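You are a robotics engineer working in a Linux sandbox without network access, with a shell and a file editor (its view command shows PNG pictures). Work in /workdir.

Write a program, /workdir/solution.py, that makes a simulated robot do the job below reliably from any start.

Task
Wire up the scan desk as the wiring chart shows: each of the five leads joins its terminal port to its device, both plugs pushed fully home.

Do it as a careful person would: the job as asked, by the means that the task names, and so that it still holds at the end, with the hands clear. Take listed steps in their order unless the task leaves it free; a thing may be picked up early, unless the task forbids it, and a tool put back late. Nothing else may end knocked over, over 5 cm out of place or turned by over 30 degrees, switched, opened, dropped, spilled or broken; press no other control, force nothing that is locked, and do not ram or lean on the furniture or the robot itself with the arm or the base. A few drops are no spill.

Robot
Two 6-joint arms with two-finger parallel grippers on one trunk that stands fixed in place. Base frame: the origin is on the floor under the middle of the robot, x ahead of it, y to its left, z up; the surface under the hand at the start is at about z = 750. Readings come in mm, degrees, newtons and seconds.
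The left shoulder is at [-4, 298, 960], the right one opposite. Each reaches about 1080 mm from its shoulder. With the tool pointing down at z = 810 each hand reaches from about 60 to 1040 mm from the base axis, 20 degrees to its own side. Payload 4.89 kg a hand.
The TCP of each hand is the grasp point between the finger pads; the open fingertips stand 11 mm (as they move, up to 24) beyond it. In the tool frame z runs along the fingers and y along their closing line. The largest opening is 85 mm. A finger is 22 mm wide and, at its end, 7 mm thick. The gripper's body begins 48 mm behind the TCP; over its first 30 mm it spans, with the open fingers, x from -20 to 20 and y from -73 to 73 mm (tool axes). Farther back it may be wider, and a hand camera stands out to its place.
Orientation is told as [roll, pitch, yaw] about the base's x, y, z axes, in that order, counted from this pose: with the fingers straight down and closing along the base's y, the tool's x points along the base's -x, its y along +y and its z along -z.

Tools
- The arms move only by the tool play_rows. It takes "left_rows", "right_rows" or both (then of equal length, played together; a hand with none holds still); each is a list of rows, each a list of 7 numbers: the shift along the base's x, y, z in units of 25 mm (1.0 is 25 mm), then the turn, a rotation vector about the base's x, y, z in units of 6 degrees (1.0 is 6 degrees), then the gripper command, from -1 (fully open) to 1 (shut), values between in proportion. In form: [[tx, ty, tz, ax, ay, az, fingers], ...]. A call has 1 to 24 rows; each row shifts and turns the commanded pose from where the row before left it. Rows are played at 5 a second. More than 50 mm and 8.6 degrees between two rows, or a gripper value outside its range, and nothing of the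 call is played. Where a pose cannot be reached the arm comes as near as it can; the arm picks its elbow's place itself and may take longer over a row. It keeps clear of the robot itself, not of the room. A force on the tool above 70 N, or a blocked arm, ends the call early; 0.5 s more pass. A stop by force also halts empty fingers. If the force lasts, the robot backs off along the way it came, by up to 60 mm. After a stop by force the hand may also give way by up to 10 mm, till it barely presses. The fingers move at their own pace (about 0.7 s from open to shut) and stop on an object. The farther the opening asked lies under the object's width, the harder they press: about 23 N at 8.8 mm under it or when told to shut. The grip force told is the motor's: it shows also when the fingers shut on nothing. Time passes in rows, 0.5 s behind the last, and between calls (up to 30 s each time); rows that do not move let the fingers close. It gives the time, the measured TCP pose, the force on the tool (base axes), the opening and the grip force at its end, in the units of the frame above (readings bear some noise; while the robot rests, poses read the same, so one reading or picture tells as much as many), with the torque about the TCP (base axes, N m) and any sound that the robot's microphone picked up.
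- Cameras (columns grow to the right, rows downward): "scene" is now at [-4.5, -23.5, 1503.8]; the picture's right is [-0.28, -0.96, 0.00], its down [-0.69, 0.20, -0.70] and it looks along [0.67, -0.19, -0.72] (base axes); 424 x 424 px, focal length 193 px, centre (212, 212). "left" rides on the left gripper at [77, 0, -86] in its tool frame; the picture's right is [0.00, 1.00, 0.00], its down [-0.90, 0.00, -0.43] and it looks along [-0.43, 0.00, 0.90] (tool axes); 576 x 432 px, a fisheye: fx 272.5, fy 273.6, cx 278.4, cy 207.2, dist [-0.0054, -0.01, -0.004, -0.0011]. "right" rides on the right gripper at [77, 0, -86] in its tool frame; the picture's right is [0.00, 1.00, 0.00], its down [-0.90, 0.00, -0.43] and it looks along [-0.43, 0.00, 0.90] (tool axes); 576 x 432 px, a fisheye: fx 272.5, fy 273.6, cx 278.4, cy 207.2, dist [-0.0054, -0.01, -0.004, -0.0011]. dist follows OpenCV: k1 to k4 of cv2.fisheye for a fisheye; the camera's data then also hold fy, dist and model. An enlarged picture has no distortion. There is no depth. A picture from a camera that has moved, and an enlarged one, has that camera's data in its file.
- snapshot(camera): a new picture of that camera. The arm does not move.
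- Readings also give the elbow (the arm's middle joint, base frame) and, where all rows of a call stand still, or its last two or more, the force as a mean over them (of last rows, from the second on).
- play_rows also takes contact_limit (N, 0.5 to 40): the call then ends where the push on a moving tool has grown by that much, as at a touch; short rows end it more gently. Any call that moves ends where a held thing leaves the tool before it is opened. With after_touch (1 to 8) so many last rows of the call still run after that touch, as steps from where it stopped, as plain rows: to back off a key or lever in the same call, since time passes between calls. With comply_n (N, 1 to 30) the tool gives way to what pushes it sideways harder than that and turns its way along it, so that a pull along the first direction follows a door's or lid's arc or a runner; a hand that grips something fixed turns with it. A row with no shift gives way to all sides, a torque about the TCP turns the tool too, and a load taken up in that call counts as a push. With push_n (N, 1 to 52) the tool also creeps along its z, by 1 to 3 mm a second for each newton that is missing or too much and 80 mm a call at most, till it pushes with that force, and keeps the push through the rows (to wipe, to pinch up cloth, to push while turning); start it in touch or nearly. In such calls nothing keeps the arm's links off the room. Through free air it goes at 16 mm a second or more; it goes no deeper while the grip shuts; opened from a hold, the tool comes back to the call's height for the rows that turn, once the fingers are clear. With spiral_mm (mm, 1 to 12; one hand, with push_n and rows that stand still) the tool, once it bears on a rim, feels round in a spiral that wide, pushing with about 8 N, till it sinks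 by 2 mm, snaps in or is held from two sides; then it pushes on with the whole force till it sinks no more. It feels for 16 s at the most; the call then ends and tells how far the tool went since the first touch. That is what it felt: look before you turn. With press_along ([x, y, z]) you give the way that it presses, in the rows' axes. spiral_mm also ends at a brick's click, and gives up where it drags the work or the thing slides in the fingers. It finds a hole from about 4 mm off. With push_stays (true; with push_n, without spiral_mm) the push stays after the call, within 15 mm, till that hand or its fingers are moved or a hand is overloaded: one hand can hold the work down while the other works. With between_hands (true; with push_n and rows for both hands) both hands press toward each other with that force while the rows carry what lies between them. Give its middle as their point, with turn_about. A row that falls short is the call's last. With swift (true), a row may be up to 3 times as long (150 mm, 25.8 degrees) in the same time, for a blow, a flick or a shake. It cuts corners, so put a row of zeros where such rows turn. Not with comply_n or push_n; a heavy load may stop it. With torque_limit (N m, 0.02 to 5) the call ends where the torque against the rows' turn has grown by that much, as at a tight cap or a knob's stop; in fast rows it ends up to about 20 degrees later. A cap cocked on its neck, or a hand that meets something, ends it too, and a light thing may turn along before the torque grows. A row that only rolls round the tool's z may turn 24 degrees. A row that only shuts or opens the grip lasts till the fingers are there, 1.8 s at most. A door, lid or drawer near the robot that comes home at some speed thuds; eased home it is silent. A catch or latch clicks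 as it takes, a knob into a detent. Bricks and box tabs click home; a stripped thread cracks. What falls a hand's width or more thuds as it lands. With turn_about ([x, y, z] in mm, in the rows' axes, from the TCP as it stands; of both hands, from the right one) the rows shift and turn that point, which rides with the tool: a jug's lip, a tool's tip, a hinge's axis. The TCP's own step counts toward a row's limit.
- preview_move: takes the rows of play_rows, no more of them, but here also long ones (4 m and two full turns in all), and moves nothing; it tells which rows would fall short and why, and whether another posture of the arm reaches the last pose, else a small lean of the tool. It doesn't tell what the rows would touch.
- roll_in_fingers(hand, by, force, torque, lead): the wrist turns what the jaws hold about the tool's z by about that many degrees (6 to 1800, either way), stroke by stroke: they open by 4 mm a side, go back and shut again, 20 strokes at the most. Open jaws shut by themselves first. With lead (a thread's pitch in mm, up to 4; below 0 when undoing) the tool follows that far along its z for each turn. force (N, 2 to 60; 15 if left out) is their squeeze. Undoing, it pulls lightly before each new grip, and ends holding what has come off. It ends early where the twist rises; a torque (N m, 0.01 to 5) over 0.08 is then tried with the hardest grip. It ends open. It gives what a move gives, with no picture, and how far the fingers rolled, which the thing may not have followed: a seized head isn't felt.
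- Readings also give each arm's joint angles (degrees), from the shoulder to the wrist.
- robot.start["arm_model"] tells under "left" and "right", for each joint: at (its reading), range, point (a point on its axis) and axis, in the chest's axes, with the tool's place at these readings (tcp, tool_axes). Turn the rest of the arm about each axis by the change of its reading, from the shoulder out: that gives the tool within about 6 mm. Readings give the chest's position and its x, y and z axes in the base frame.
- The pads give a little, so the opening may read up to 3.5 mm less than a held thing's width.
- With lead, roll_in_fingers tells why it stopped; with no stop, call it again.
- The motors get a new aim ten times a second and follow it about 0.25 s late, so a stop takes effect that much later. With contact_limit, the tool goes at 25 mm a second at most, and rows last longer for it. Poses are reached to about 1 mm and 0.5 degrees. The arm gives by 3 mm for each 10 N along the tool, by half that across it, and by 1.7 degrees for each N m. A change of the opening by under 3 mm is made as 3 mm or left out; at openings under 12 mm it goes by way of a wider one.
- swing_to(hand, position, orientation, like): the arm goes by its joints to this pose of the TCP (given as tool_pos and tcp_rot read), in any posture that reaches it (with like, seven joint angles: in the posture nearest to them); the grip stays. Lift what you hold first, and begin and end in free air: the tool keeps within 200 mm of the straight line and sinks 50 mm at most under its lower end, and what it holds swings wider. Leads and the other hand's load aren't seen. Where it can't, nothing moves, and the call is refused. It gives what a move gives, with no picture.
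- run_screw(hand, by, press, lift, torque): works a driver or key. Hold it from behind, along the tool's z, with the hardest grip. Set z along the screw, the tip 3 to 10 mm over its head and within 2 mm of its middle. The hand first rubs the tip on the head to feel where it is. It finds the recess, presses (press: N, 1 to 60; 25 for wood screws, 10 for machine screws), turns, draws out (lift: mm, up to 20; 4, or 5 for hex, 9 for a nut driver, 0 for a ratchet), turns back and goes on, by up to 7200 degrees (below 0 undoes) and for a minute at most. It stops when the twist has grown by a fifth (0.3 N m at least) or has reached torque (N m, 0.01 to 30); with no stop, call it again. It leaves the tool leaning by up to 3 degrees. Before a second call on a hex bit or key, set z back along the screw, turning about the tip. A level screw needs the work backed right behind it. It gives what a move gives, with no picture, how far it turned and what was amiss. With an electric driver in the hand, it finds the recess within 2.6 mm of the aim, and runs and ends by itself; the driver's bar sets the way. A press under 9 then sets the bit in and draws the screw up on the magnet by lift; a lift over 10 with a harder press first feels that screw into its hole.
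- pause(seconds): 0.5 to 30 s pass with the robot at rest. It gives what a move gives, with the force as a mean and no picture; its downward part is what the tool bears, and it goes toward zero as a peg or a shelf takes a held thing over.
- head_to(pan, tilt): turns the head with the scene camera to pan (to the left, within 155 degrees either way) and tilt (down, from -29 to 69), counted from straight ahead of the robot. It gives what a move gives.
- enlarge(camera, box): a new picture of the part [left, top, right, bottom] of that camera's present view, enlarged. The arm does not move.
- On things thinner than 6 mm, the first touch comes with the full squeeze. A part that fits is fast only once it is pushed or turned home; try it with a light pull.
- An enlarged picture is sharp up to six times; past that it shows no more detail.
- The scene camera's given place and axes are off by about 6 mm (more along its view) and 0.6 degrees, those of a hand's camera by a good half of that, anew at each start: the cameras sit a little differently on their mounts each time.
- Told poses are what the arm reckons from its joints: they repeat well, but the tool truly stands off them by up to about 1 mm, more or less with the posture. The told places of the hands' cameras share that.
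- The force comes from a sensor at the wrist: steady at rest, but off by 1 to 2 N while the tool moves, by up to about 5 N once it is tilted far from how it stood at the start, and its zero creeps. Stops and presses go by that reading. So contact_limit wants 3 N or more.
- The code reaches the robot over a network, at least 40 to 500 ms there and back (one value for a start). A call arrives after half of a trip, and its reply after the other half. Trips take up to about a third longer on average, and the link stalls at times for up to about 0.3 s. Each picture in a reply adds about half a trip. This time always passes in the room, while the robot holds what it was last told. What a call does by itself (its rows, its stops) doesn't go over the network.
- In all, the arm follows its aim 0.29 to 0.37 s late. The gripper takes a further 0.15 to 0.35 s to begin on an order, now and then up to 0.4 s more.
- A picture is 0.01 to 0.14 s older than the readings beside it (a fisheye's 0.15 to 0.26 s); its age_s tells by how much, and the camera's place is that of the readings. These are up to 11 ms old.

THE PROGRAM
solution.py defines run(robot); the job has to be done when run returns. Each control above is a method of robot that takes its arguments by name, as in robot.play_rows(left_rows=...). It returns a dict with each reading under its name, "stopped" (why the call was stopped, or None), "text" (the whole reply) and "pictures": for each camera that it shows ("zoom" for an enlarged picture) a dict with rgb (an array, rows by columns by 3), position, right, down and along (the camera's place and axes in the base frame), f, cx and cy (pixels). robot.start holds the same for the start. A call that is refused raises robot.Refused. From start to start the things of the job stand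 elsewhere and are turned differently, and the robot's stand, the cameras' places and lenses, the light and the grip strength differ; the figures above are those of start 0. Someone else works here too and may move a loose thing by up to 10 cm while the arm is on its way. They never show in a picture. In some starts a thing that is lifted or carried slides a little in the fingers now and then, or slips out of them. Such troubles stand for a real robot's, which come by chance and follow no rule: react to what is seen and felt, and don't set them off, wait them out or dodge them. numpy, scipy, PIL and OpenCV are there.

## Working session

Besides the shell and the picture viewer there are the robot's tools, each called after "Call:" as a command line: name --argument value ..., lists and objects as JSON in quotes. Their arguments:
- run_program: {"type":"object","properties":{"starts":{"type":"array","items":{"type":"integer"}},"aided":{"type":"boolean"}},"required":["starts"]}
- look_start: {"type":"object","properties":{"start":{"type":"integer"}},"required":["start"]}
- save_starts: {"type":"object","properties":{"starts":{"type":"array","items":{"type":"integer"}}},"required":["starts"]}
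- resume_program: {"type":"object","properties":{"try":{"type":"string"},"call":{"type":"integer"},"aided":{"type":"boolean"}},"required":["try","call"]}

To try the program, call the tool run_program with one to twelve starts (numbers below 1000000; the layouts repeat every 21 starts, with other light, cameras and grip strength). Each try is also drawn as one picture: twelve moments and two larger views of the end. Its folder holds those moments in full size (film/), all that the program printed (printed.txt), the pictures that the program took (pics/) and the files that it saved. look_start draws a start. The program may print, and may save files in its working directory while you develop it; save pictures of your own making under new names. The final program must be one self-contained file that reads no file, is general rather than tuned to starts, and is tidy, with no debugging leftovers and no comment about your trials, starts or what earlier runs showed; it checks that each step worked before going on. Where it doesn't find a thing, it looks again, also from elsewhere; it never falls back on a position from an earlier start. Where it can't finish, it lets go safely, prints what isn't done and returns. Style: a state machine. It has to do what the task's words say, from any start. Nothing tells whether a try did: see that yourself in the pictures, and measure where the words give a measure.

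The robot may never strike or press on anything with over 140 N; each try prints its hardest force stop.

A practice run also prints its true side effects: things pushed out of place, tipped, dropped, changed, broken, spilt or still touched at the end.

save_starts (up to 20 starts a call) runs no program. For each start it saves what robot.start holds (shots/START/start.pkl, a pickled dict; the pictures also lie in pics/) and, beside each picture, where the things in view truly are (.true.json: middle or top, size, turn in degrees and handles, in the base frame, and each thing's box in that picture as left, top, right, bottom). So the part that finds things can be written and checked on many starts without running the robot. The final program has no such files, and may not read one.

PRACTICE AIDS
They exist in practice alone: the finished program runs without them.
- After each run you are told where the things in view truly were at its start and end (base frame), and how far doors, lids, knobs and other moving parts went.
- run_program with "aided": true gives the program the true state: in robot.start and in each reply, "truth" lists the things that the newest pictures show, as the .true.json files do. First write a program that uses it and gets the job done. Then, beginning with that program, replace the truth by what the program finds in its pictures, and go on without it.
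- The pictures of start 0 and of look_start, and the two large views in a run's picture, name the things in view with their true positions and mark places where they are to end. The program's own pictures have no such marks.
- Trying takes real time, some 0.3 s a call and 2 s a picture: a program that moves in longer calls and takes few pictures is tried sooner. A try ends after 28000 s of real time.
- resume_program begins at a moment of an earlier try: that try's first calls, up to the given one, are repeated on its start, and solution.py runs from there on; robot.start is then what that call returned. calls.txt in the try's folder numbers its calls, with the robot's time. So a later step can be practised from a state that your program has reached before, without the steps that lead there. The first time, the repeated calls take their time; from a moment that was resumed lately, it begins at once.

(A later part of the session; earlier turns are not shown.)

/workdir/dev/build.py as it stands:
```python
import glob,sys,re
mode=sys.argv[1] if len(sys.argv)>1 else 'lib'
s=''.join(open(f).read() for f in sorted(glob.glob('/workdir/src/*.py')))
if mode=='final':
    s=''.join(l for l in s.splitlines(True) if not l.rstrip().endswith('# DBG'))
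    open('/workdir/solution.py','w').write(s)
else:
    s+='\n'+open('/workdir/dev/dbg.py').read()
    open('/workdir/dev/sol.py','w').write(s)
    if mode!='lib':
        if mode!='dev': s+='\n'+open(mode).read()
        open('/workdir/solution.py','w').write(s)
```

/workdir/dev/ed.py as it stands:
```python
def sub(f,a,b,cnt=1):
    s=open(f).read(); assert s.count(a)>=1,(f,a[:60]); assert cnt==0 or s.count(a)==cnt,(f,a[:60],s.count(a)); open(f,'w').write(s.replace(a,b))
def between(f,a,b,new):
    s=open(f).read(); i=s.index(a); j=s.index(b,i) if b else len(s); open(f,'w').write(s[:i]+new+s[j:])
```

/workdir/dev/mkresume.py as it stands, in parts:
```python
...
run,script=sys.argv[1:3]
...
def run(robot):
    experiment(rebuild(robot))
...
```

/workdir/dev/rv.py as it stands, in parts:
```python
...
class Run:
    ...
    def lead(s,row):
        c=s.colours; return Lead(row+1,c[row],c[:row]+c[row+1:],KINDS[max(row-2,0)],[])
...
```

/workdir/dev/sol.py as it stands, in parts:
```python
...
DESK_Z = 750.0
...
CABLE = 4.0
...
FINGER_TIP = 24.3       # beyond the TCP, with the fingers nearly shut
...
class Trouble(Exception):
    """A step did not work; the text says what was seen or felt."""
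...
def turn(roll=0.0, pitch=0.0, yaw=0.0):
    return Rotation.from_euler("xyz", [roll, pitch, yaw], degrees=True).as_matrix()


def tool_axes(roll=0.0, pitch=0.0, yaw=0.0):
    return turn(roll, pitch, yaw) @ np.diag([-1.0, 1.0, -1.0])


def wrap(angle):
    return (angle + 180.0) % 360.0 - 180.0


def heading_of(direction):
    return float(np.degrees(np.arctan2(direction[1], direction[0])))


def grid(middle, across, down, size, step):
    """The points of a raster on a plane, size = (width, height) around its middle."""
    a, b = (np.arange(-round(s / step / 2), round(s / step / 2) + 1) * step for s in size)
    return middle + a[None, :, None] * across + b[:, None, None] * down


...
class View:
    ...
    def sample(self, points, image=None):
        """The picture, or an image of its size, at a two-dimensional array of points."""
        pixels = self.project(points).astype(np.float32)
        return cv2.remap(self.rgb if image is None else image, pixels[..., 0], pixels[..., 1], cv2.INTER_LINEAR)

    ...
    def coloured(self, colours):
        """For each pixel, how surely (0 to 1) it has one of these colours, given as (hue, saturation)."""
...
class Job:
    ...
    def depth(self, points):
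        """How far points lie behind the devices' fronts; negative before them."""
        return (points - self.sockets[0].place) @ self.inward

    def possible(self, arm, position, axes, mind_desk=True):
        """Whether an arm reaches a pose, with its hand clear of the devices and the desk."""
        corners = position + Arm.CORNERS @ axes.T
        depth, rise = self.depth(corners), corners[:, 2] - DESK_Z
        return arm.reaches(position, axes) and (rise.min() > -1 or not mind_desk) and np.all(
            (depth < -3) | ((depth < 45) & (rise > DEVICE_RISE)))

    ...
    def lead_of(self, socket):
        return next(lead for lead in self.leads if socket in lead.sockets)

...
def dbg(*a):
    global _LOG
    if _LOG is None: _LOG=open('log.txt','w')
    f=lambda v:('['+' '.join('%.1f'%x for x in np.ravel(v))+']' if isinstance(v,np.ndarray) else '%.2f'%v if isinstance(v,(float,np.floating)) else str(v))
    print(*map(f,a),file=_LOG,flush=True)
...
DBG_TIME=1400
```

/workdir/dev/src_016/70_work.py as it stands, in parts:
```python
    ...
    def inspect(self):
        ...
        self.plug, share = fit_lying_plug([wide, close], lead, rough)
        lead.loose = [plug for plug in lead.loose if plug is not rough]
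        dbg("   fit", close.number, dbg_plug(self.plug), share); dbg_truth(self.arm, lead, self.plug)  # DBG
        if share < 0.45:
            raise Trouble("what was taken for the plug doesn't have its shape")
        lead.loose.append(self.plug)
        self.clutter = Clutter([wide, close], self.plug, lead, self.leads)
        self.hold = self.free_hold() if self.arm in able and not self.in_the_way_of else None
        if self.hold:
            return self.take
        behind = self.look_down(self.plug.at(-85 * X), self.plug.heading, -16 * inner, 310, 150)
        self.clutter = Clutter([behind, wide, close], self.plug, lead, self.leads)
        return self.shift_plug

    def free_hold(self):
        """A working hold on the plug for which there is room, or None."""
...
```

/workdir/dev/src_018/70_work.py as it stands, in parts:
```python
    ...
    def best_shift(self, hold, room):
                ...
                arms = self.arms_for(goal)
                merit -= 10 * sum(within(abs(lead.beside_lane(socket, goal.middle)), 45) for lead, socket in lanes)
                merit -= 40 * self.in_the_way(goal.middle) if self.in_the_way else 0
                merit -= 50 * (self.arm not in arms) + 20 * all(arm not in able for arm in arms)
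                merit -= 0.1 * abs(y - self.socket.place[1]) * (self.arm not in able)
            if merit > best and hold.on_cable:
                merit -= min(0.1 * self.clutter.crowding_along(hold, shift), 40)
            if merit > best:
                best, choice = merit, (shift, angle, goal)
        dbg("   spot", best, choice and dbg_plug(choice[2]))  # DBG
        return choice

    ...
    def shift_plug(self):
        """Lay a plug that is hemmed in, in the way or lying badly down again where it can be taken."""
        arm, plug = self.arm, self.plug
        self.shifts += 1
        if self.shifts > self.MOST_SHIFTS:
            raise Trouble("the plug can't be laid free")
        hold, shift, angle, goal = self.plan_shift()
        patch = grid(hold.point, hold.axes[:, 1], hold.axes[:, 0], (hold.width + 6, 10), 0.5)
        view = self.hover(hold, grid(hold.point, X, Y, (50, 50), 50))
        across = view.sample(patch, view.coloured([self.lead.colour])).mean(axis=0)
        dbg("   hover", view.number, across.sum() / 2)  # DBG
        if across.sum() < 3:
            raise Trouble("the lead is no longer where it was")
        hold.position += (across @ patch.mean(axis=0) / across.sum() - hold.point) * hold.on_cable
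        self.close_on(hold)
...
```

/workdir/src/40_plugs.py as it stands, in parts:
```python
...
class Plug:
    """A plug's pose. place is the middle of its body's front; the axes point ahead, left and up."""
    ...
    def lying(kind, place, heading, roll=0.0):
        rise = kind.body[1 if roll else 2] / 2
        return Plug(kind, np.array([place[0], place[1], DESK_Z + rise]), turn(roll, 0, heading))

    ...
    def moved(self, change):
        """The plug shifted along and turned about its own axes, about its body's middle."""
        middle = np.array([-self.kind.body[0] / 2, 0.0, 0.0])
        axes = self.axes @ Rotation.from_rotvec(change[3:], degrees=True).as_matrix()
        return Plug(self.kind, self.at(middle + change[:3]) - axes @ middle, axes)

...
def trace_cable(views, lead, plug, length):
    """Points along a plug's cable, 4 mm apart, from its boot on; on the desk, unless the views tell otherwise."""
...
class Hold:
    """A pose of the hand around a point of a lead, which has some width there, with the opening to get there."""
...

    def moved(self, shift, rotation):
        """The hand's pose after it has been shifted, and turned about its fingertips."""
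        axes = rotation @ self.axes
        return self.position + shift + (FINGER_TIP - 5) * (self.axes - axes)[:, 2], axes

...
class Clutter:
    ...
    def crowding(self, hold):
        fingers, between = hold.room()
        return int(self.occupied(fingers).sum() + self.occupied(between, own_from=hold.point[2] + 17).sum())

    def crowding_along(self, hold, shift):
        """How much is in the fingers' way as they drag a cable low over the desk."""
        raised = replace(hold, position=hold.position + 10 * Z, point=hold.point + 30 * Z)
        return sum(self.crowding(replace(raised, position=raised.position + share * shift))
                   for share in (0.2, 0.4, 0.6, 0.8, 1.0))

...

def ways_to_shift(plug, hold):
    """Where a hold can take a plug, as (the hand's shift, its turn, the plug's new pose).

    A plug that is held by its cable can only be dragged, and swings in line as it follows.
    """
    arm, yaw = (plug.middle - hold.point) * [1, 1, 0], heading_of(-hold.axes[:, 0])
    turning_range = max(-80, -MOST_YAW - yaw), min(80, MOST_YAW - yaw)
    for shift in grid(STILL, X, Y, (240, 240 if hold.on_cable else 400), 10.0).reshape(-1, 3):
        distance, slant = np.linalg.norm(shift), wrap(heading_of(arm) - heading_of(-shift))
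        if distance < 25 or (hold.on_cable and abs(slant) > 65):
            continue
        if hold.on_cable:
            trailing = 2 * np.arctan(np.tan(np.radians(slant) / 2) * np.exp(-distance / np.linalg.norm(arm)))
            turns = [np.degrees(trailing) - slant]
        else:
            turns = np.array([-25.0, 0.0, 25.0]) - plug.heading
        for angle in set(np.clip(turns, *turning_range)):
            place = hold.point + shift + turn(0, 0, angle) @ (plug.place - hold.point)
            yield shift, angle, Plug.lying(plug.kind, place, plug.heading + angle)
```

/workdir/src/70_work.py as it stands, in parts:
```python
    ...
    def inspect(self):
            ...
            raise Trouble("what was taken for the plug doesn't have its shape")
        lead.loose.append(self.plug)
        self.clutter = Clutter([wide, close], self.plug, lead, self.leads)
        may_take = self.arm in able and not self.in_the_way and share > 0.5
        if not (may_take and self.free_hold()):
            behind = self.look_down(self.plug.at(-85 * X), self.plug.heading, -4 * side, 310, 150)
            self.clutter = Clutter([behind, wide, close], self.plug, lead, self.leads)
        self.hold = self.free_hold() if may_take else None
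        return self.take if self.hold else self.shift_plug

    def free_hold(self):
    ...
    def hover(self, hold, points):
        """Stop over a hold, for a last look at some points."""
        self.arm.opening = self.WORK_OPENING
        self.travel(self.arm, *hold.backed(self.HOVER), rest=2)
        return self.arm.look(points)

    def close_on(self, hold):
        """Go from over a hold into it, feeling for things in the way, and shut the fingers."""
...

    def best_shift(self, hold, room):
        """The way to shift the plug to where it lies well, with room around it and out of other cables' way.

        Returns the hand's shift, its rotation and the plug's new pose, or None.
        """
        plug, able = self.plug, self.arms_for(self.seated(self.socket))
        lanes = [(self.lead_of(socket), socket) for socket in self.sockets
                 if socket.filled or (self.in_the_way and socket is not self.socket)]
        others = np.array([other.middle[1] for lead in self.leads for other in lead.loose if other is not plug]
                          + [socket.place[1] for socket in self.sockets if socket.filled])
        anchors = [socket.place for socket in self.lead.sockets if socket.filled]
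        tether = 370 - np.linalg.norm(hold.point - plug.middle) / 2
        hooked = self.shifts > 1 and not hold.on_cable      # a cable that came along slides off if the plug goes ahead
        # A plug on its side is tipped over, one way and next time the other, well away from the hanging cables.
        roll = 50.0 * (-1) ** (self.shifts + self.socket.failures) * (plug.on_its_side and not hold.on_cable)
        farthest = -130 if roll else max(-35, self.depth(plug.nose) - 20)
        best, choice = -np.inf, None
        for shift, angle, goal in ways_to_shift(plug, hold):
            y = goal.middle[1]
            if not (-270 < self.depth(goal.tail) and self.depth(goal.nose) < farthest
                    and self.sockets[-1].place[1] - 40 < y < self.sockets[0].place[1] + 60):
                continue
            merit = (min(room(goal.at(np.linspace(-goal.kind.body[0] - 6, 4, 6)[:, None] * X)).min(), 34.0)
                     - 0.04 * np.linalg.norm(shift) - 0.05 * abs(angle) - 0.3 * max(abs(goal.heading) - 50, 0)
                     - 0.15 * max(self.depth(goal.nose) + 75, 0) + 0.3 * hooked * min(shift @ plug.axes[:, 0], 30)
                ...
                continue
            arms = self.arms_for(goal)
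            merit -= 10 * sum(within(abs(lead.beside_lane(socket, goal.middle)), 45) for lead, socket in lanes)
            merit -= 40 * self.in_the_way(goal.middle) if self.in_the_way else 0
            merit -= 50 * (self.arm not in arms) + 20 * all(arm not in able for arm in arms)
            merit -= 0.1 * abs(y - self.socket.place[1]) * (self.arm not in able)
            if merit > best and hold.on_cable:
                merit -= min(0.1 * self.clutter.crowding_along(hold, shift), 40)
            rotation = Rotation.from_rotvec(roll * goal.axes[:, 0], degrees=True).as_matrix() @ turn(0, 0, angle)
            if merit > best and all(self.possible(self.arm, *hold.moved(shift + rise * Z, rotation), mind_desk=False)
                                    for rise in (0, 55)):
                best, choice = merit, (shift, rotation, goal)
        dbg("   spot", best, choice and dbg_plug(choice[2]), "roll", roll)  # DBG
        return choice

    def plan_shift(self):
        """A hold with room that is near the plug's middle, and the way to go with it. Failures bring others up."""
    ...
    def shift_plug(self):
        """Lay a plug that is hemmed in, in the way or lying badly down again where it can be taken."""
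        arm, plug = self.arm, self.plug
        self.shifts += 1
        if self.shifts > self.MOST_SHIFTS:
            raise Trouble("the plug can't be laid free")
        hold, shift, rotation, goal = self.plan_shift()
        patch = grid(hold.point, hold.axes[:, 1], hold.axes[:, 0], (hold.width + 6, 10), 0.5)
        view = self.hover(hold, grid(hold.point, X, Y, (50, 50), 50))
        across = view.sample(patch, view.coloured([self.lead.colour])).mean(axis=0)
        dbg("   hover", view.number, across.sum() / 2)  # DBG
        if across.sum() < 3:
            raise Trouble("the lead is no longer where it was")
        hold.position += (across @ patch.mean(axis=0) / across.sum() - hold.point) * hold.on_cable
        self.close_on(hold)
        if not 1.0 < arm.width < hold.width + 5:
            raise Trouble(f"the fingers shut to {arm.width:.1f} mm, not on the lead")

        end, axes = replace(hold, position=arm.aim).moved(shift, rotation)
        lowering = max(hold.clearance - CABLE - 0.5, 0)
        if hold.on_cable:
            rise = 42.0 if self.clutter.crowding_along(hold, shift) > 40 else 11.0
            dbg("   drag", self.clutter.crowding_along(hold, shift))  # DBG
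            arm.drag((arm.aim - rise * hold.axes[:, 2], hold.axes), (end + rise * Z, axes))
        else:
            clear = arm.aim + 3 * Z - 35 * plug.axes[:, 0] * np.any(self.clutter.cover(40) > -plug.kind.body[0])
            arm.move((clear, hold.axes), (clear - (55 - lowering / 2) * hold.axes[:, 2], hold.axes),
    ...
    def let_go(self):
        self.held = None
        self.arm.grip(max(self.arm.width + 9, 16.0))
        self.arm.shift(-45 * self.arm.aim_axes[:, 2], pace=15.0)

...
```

Call:
resume_program --try "020_start22" --call 45 --aided true

```text
start 22: the program ran to its end; ended at 234 s after 70 calls; force stops 0; side effects: none; picture: runs/024_start22/film.png
truly, at the start (base frame, mm): green lead middle [662.0, 104.0, 752.0]; green plug middle [804.0, 98.0, 755.0], turned -106.0 degrees; green plug middle [786.0, 34.0, 755.0], turned -106.0 degrees; blue lead middle [675.0, -154.0, 752.0]; blue plug middle [799.0, -82.0, 755.0], turned -72.0 degrees; blue plug middle [816.0, -146.0, 755.0], turned -75.0 degrees; red lead middle [690.0, -293.0, 752.0]; red plug middle [806.0, -227.0, 755.0], turned -76.0 degrees; red plug middle [842.0, -290.0, 755.0], turned -79.0 degrees; yellow lead middle [724.0, -439.0, 752.0]; yellow plug middle [868.0, -445.0, 756.0], turned -106.0 degrees; yellow plug middle [850.0, -509.0, 756.0], turned -106.0 degrees; purple lead middle [683.0, -609.0, 752.0]; purple plug middle [828.0, -612.0, 755.0], turned -104.0 degrees; purple plug middle [811.0, -676.0, 755.0], turned -105.0 degrees
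truly, at the end (base frame, mm): green lead middle [662.0, 104.0, 752.0]; green plug middle [804.0, 98.0, 755.0], turned -106.0 degrees; green plug middle [786.0, 34.0, 755.0], turned -106.0 degrees; blue lead middle [675.0, -145.0, 752.0]; blue plug middle [799.0, -82.0, 755.0], turned -72.0 degrees; blue plug middle [823.0, -143.0, 755.0], turned -83.0 degrees; red lead middle [688.0, -264.0, 752.0]; red plug middle [839.0, -183.0, 755.0], turned -65.0 degrees; red plug middle [802.0, -263.0, 755.0], turned -71.0 degrees; yellow lead middle [690.0, -425.0, 754.0]; yellow plug middle [737.0, -539.0, 757.0], turned -136.0 degrees; yellow plug middle [778.0, -526.0, 756.0], turned -124.0 degrees; purple lead middle [683.0, -609.0, 752.0]; purple plug middle [828.0, -612.0, 755.0], turned -104.0 degrees; purple plug middle [811.0, -676.0, 755.0], turned -105.0 degrees
plug (861.2 -512.4 756.5 | 0.0 0.0 -15.6)
plug (788.2 -528.6 756.5 | 0.0 0.0 -20.6)
plug (855.6 -287.4 755.0 | 0.0 0.0 11.3)
plug (772.7 -251.1 755.0 | 0.0 0.0 36.5)
plug (879.2 -448.7 756.5 | 0.0 0.0 -15.4)
!! the right arm was stopped: stopped in row 23 (right hand): the arm was blocked; the commanded pose is now the measured one
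plug (831.3 -212.1 755.0 | 0.0 0.0 35.8)
!! the right arm fell 29 mm short of its aim
```

```bash
cd /workdir && python - <<'E'
import sys; sys.path.insert(0,'dev')
from ed import *
f='src/70_work.py'
between(f,'        # A plug on its side is tipped over','        best, choice = -np.inf','''        farthest = max(-35, self.depth(plug.nose) - 20)
''')
sub(f,'''            rotation = Rotation.from_rotvec(roll * goal.axes[:, 0], degrees=True).as_matrix() @ turn(0, 0, angle)
''','')
sub(f,'*hold.moved(shift + rise * Z, rotation), mind_desk=False)','*hold.moved(shift + rise * Z, angle), mind_desk=False)')
sub(f,'best, choice = merit, (shift, rotation, goal)','best, choice = merit, (shift, angle, goal)')
sub(f,', "roll", roll)  # DBG',')  # DBG')
sub(f,"Returns the hand's shift, its rotation and","Returns the hand's shift, its turn and")
sub(f,'hold, shift, rotation, goal = self.plan_shift()','hold, shift, angle, goal = self.plan_shift()')
sub(f,'.moved(shift, rotation)','.moved(shift, angle)')
sub(f,'''        return self.take if self.hold else self.shift_plug
''','''        if self.hold:
            return self.take
        self.shifts += 1
        if self.shifts > self.MOST_SHIFTS:
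            raise Trouble("the plug can't be laid free")
        return self.straighten if self.plug.on_its_side and self.shifts % 2 else self.shift_plug
''')
sub(f,'''        self.shifts += 1
        if self.shifts > self.MOST_SHIFTS:
            raise Trouble("the plug can't be laid free")
        hold, shift''','''        hold, shift''')
between(f,'        patch = grid(hold.point, hold.axes[:, 1]','        end, axes = replace(hold','''        self.pinch(hold)
''')
sub(f,'''    def best_shift(self''','''    def pinch(self, hold):
        """Grip the lead in a hold that is only for shifting it, after a last look whether it is still there."""
        view = self.hover(hold, grid(hold.point, X, Y, (50, 50), 50))
        patch = grid(hold.point, hold.axes[:, 1], hold.axes[:, 0], (hold.width + 6, 10), 0.5)
        across = view.sample(patch, view.coloured([self.lead.colour])).mean(axis=0)
        dbg("   hover", view.number, across.sum() / 2)  # DBG
        if across.sum() < 3:
            raise Trouble("the lead is no longer where it was")
        hold.position += (across @ patch.mean(axis=0) / across.sum() - hold.point) * hold.on_cable
        self.close_on(hold)
        if not 1.0 < self.arm.width < hold.width + 5:
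            raise Trouble(f"the fingers shut to {self.arm.width:.1f} mm, not on the lead")

    def straighten(self):
        """What keeps a plug on its side is a kink in its cable. Squeeze that out between the pads."""
        hold = kink_hold(self.plug, trace_cable(self.clutter.views[-1:], self.lead, self.plug, 80))
        dbg("   kink", hold and (hold.point, self.clutter.crowding(hold)))  # DBG
        if not hold or self.clutter.crowding(hold) > 12 or not self.possible(self.arm, hold.position, hold.axes):
            return self.shift_plug
        self.pinch(hold)
        self.let_go()
        return self.inspect

    def best_shift(self''')
f='src/40_plugs.py'
sub(f,'''    def moved(self, shift, rotation):
        """The hand's pose after it has been shifted, and turned about its fingertips."""
        axes = rotation @ self.axes
''','''    def moved(self, shift, angle):
        """The hand's pose after it has been shifted, and turned about the upright through its fingertips."""
        axes = turn(0, 0, angle) @ self.axes
''')
sub(f,'''def ways_to_shift(''','''def kink_hold(plug, cable):
    """An upright hold across the sharpest bend of a plug's cable, or None if too little of it was traced."""
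    path = np.vstack([plug.tail + 4 * plug.axes[:, 0], cable]) * [1, 1, 0]
    if len(path) < 7:
        return None
    index = 3 + np.argmax(np.linalg.norm(path[:-6] + path[6:] - 2 * path[3:-3], axis=1))
    ahead, behind = path[index - 3], path[index + 3]
    point = (ahead + behind + 2 * path[index]) / 4 + (DESK_Z + CABLE / 2) * Z
    axes = tool_axes(0, 0, wrap(2 * heading_of(ahead - behind)) / 2)
    return Hold(point + (FINGER_TIP - 1.5) * Z, axes, point, 14.0, 22.0, on_cable=True)


def ways_to_shift(''')
E
sed -n '/def best_shift/,/def tool_for/p' src/70_work.py
cat > dev/e1.py <<'E'
def experiment(job):
    for i in (1,2,4,5,6,7,9): job.sockets[i].filled=job.sockets[i].home=True
    job.socket=job.sockets[8]; job.lead=job.lead_of(job.socket); arm=job.arm
    job.plug=Plug.lying(job.lead.kind,[689,-558,0],-73); job.lead.loose=[job.plug]
    job.leads=[l for l in job.leads]; job.sockets[0].failures=job.sockets[3].failures=9
    job.survey=job.overview; job.checked=True; global DBG_TIME; DBG_TIME=950
    job.run()
E
python dev/mkresume.py 020_start33 dev/e1.py
```

```text
    def best_shift(self, hold, room):
        """The way to shift the plug to where it lies well, with room around it and out of other cables' way.

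        Returns the hand's shift, its turn and the plug's new pose, or None.
        """
        plug, able = self.plug, self.arms_for(self.seated(self.socket))
        lanes = [(self.lead_of(socket), socket) for socket in self.sockets
                 if socket.filled or (self.in_the_way and socket is not self.socket)]
        others = np.array([other.middle[1] for lead in self.leads for other in lead.loose if other is not plug]
                          + [socket.place[1] for socket in self.sockets if socket.filled])
        anchors = [socket.place for socket in self.lead.sockets if socket.filled]
        tether = 370 - np.linalg.norm(hold.point - plug.middle) / 2
        hooked = self.shifts > 1 and not hold.on_cable      # a cable that came along slides off if the plug goes ahead
        farthest = max(-35, self.depth(plug.nose) - 20)
        best, choice = -np.inf, None
        for shift, angle, goal in ways_to_shift(plug, hold):
            y = goal.middle[1]
            if not (-270 < self.depth(goal.tail) and self.depth(goal.nose) < farthest
                    and self.sockets[-1].place[1] - 40 < y < self.sockets[0].place[1] + 60):
                continue
            merit = (min(room(goal.at(np.linspace(-goal.kind.body[0] - 6, 4, 6)[:, None] * X)).min(), 34.0)
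                     - 0.04 * np.linalg.norm(shift) - 0.05 * abs(angle) - 0.3 * max(abs(goal.heading) - 50, 0)
                     - 0.15 * max(self.depth(goal.nose) + 75, 0) + 0.3 * hooked * min(shift @ plug.axes[:, 0], 30)
                     - 6 * np.sum((others - y) * (others - plug.middle[1]) < 0)
                     - 0.3 * sum(max(np.linalg.norm(hold.point + shift - anchor) - tether, 0) for anchor in anchors))
            if merit <= best:
                continue
            arms = self.arms_for(goal)
            merit -= 10 * sum(within(abs(lead.beside_lane(socket, goal.middle)), 45) for lead, socket in lanes)
            merit -= 40 * self.in_the_way(goal.middle) if self.in_the_way else 0
            merit -= 50 * (self.arm not in arms) + 20 * all(arm not in able for arm in arms)
            merit -= 0.1 * abs(y - self.socket.place[1]) * (self.arm not in able)
            if merit > best and hold.on_cable:
                merit -= min(0.1 * self.clutter.crowding_along(hold, shift), 40)
            if merit > best and all(self.possible(self.arm, *hold.moved(shift + rise * Z, angle), mind_desk=False)
                                    for rise in (0, 55)):
                best, choice = merit, (shift, angle, goal)
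        dbg("   spot", best, choice and dbg_plug(choice[2]))  # DBG
        return choice

    def plan_shift(self):
        """A hold with room that is near the plug's middle, and the way to go with it. Failures bring others up."""
        cable = trace_cable(self.clutter.views, self.lead, self.plug, 200)
        holds = [hold for hold in moving_holds(self.plug, cable) if self.clutter.views[0].shows(hold.point, 40)
                 and self.possible(self.arm, hold.position + Z, hold.axes)]
        crowding = np.array([self.clutter.crowding(hold) for hold in holds])
        costs = crowding + [np.linalg.norm(hold.point - self.plug.middle) / 10 + 3 * hold.on_cable + (hold.floor > 0)
                            + 16 * (1 + hold.axes[2, 2]) + 10 * abs(hold.axes[2, 1]) for hold in holds]
        order = [index for index in np.argsort(costs) if crowding[index] <= 12 + 12 * self.socket.failures]
        good = sum(costs[index] < costs[order[0]] + 8 for index in order)
        room = self.clutter.room_map(cable)
        for index in (*np.roll(order[:good], -5 * self.socket.failures), *order[good:good + 10]):
            way = self.best_shift(holds[index], room)
            if way:
                dbg("   holds", len(holds), "lean", holds[index].axes[2, :2] * 60, "take", float((holds[index].point - self.plug.place) @ self.plug.axes[:, 0]), "cost", costs[index], holds[index].floor)  # DBG
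                return holds[index], *way
        raise Trouble("there is no room to grip the plug or its cable")

    def shift_plug(self):
        """Lay a plug that is hemmed in, in the way or lying badly down again where it can be taken."""
        arm, plug = self.arm, self.plug
        hold, shift, angle, goal = self.plan_shift()
        self.pinch(hold)
        end, axes = replace(hold, position=arm.aim).moved(shift, angle)
        lowering = max(hold.clearance - CABLE - 0.5, 0)
        if hold.on_cable:
            rise = 42.0 if self.clutter.crowding_along(hold, shift) > 40 else 11.0
            dbg("   drag", self.clutter.crowding_along(hold, shift))  # DBG
            arm.drag((arm.aim - rise * hold.axes[:, 2], hold.axes), (end + rise * Z, axes))
        else:
            clear = arm.aim + 3 * Z - 35 * plug.axes[:, 0] * np.any(self.clutter.cover(40) > -plug.kind.body[0])
            arm.move((clear, hold.axes), (clear - (55 - lowering / 2) * hold.axes[:, 2], hold.axes),
                     (end + (53 - lowering / 2) * Z, axes), (end + (12 - lowering) * Z, axes), pace=16.0)
        arm.feel((end[2] + 0.5 - lowering - arm.aim[2]) * Z, 4.0)
        self.let_go()
        self.lead.loose = [goal if other is plug else other for other in self.lead.loose]
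        self.plug = goal
        return self.overview if self.in_the_way else self.inspect

    # -- states: plugging in

    def tool_for(self, plug):
```

Call:
resume_program --try "020_start33" --call 477 --aided true

```text
start 33: the program ran to its end; ended at 795 s after 77 calls; force stops 0; side effects: none; picture: runs/025_start33/film.png
truly, at the start (base frame, mm): green lead middle [697.0, 90.0, 752.0]; green plug middle [839.0, 87.0, 755.0], turned -104.0 degrees; green plug middle [823.0, 23.0, 755.0], turned -105.0 degrees; blue lead middle [714.0, -82.0, 752.0]; blue plug middle [851.0, -118.0, 755.0], turned -118.0 degrees; blue plug middle [820.0, -177.0, 755.0], turned -118.0 degrees; red lead middle [727.0, -283.0, 753.0]; red plug middle [867.0, -257.0, 755.0], turned -92.0 degrees; red plug middle [865.0, -322.0, 755.0], turned -93.0 degrees; yellow lead middle [733.0, -413.0, 752.0]; yellow plug middle [872.0, -374.0, 756.0], turned -94.0 degrees; yellow plug middle [873.0, -440.0, 756.0], turned -89.0 degrees; purple lead middle [683.0, -630.0, 752.0]; purple plug middle [787.0, -529.0, 755.0], turned -59.0 degrees; purple plug middle [821.0, -586.0, 755.0], turned -59.0 degrees
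truly, at the end (base frame, mm): green lead middle [697.0, 90.0, 752.0]; green plug middle [839.0, 87.0, 755.0], turned -104.0 degrees; green plug middle [823.0, 23.0, 755.0], turned -105.0 degrees; blue lead middle [763.0, -135.0, 769.0]; blue plug middle [900.0, -70.0, 793.0], turned -90.0 degrees; blue plug middle [900.0, -190.0, 793.0], turned -90.0 degrees; red lead middle [771.0, -400.0, 768.0]; red plug middle [900.0, -280.0, 793.0], turned -90.0 degrees; red plug middle [900.0, -460.0, 793.0], turned -90.0 degrees; yellow lead middle [773.0, -427.0, 766.0]; yellow plug middle [903.0, -325.0, 793.0], turned -90.0 degrees; yellow plug middle [902.0, -567.0, 793.0], turned -90.0 degrees; purple lead middle [780.0, -534.0, 769.0]; purple plug middle [903.0, -370.0, 793.0], turned -90.0 degrees; purple plug middle [903.0, -692.0, 793.0], turned -90.0 degrees
Not done: 2 plug(s) of the lead in row 2 of the chart are not seen to be home.
```

```bash
cd /workdir && python dev/sum.py 025; grep -v "^    \. " runs/025_start33/log.txt | cut -c1-190 | sed -n 4,60p
```

```text
##### 025_start33
 
 694 s8 v4 (689 -558 759 r90 p0 h-72 0.91) s8 c c c c c c c c END 795
== overview 8
   2 0.94 (852.7 84.1 755.0 | 0.0 0.0 -12.0)
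   2 0.91 (835.7 20.1 755.0 | 0.0 0.0 -12.0)
   4 0.94 (691.2 -560.0 756.5 | 0.0 0.0 -68.0)
== choose 8
   lifts []
   choice 8 []
== inspect 8
   4 0.95 (688.4 -560.6 756.5 | 0.0 0.0 -76.0)
   wide 4 ['(688.4 -560.6 756.5 | 0.0 0.0 -76.0)', '(677.6 -511.2 756.5 | 0.0 0.0 100.0)']
   fit 5 (688.7 -557.9 758.6 | 90.0 0.1 -72.1) 0.91
      truth yellow plug err [-0.3 1.5 0.6] hd -75.00 tilt 90 [750.0, 766.0]
   cover [] [0, 0] [True, True]
   cover [] [0, 0] [True, True]
== straighten 8
   kink (array([ 681.18183331, -505.12766706,  752.        ]), 6)
   hover 7 5.01
== inspect 8
   4 0.93 (667.5 -565.2 756.5 | 0.0 0.0 -124.0)
   wide 8 ['(667.5 -565.2 756.5 | 0.0 0.0 -124.0)']
   fit 9 (669.7 -563.2 757.4 | 10.0 10.6 -116.6) 0.91
      truth yellow plug err [0.5 1.2 -1.2] hd 240.00 tilt 78 [747.0, 774.0]
   cover [] [0, 0] [True, True]
   cover [] [0, 0] [True, True]
== take 8
   hover 10 (669.5 -564.7 757.2 | 10.0 10.7 -116.9) 0.88
   middle 0.05 0.86
   held 11 prior (669.6 -563.2 757.4 | 0.0 10.6 -116.7) fit (669.6 -563.2 757.5 | 0.0 13.1 -116.7) 0.77 slip 0.45 2.45
      truth yellow plug err [0.3 0.3 -0.2] hd 244.00 tilt 78 [748.0, 771.0]
== carry 8
== aim 8
   middle 0.45 0.94
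   held 12 prior (877.6 -566.8 792.4 | -0.0 -0.1 -0.2) fit (877.6 -566.8 792.0 | -0.0 2.4 -0.2) 0.86 slip 0.50 0.03
      truth yellow plug err [-1.4 0.2 0.4] hd -1.00 tilt 89 [785.0, 799.0]
   hole 0.97 [0.0 0.0 1.0]
   off [-0.2 0.0 0.3] poke 0
== press 8
   push 1.47 1.40
   push 2.74 3.40
   push 3.31 4.60
   push 5.24 3.20
   push 6.11 5.30
   push 7.17 9.20
   push 7.64 12.10
   push 8.27 15.50
   push 11.57 9.10
   push 12.54 12.60
   push 12.60 15.90
   pressed nose [12.4 0.0 1.1] True True
== overview 8
   2 0.94 (852.7 84.1 755.0 | 0.0 0.0 -12.0)
   2 0.91 (835.7 20.1 755.0 | 0.0 0.0 -12.0)
== choose 8
== check_socket 9
   seated 16 9 [1.4 -0.1 0.0] (916.2 -692.2 792.2 | -0.0 -0.0 -0.2) 0.81
      truth purple plug err [0.2 -0.1 -0.8] hd 0.00 tilt 90 [787.0, 799.0]
== choose 9
```

```bash
cd /workdir
python dev/build.py dev && python dev/lint.py | tail -3 && cp -r src dev/src_026
```

```text
attr? 1663 view __dict__
never read: ['dbg_keep', 'dbg_load']
long: [1653, 1659, 1663]
```

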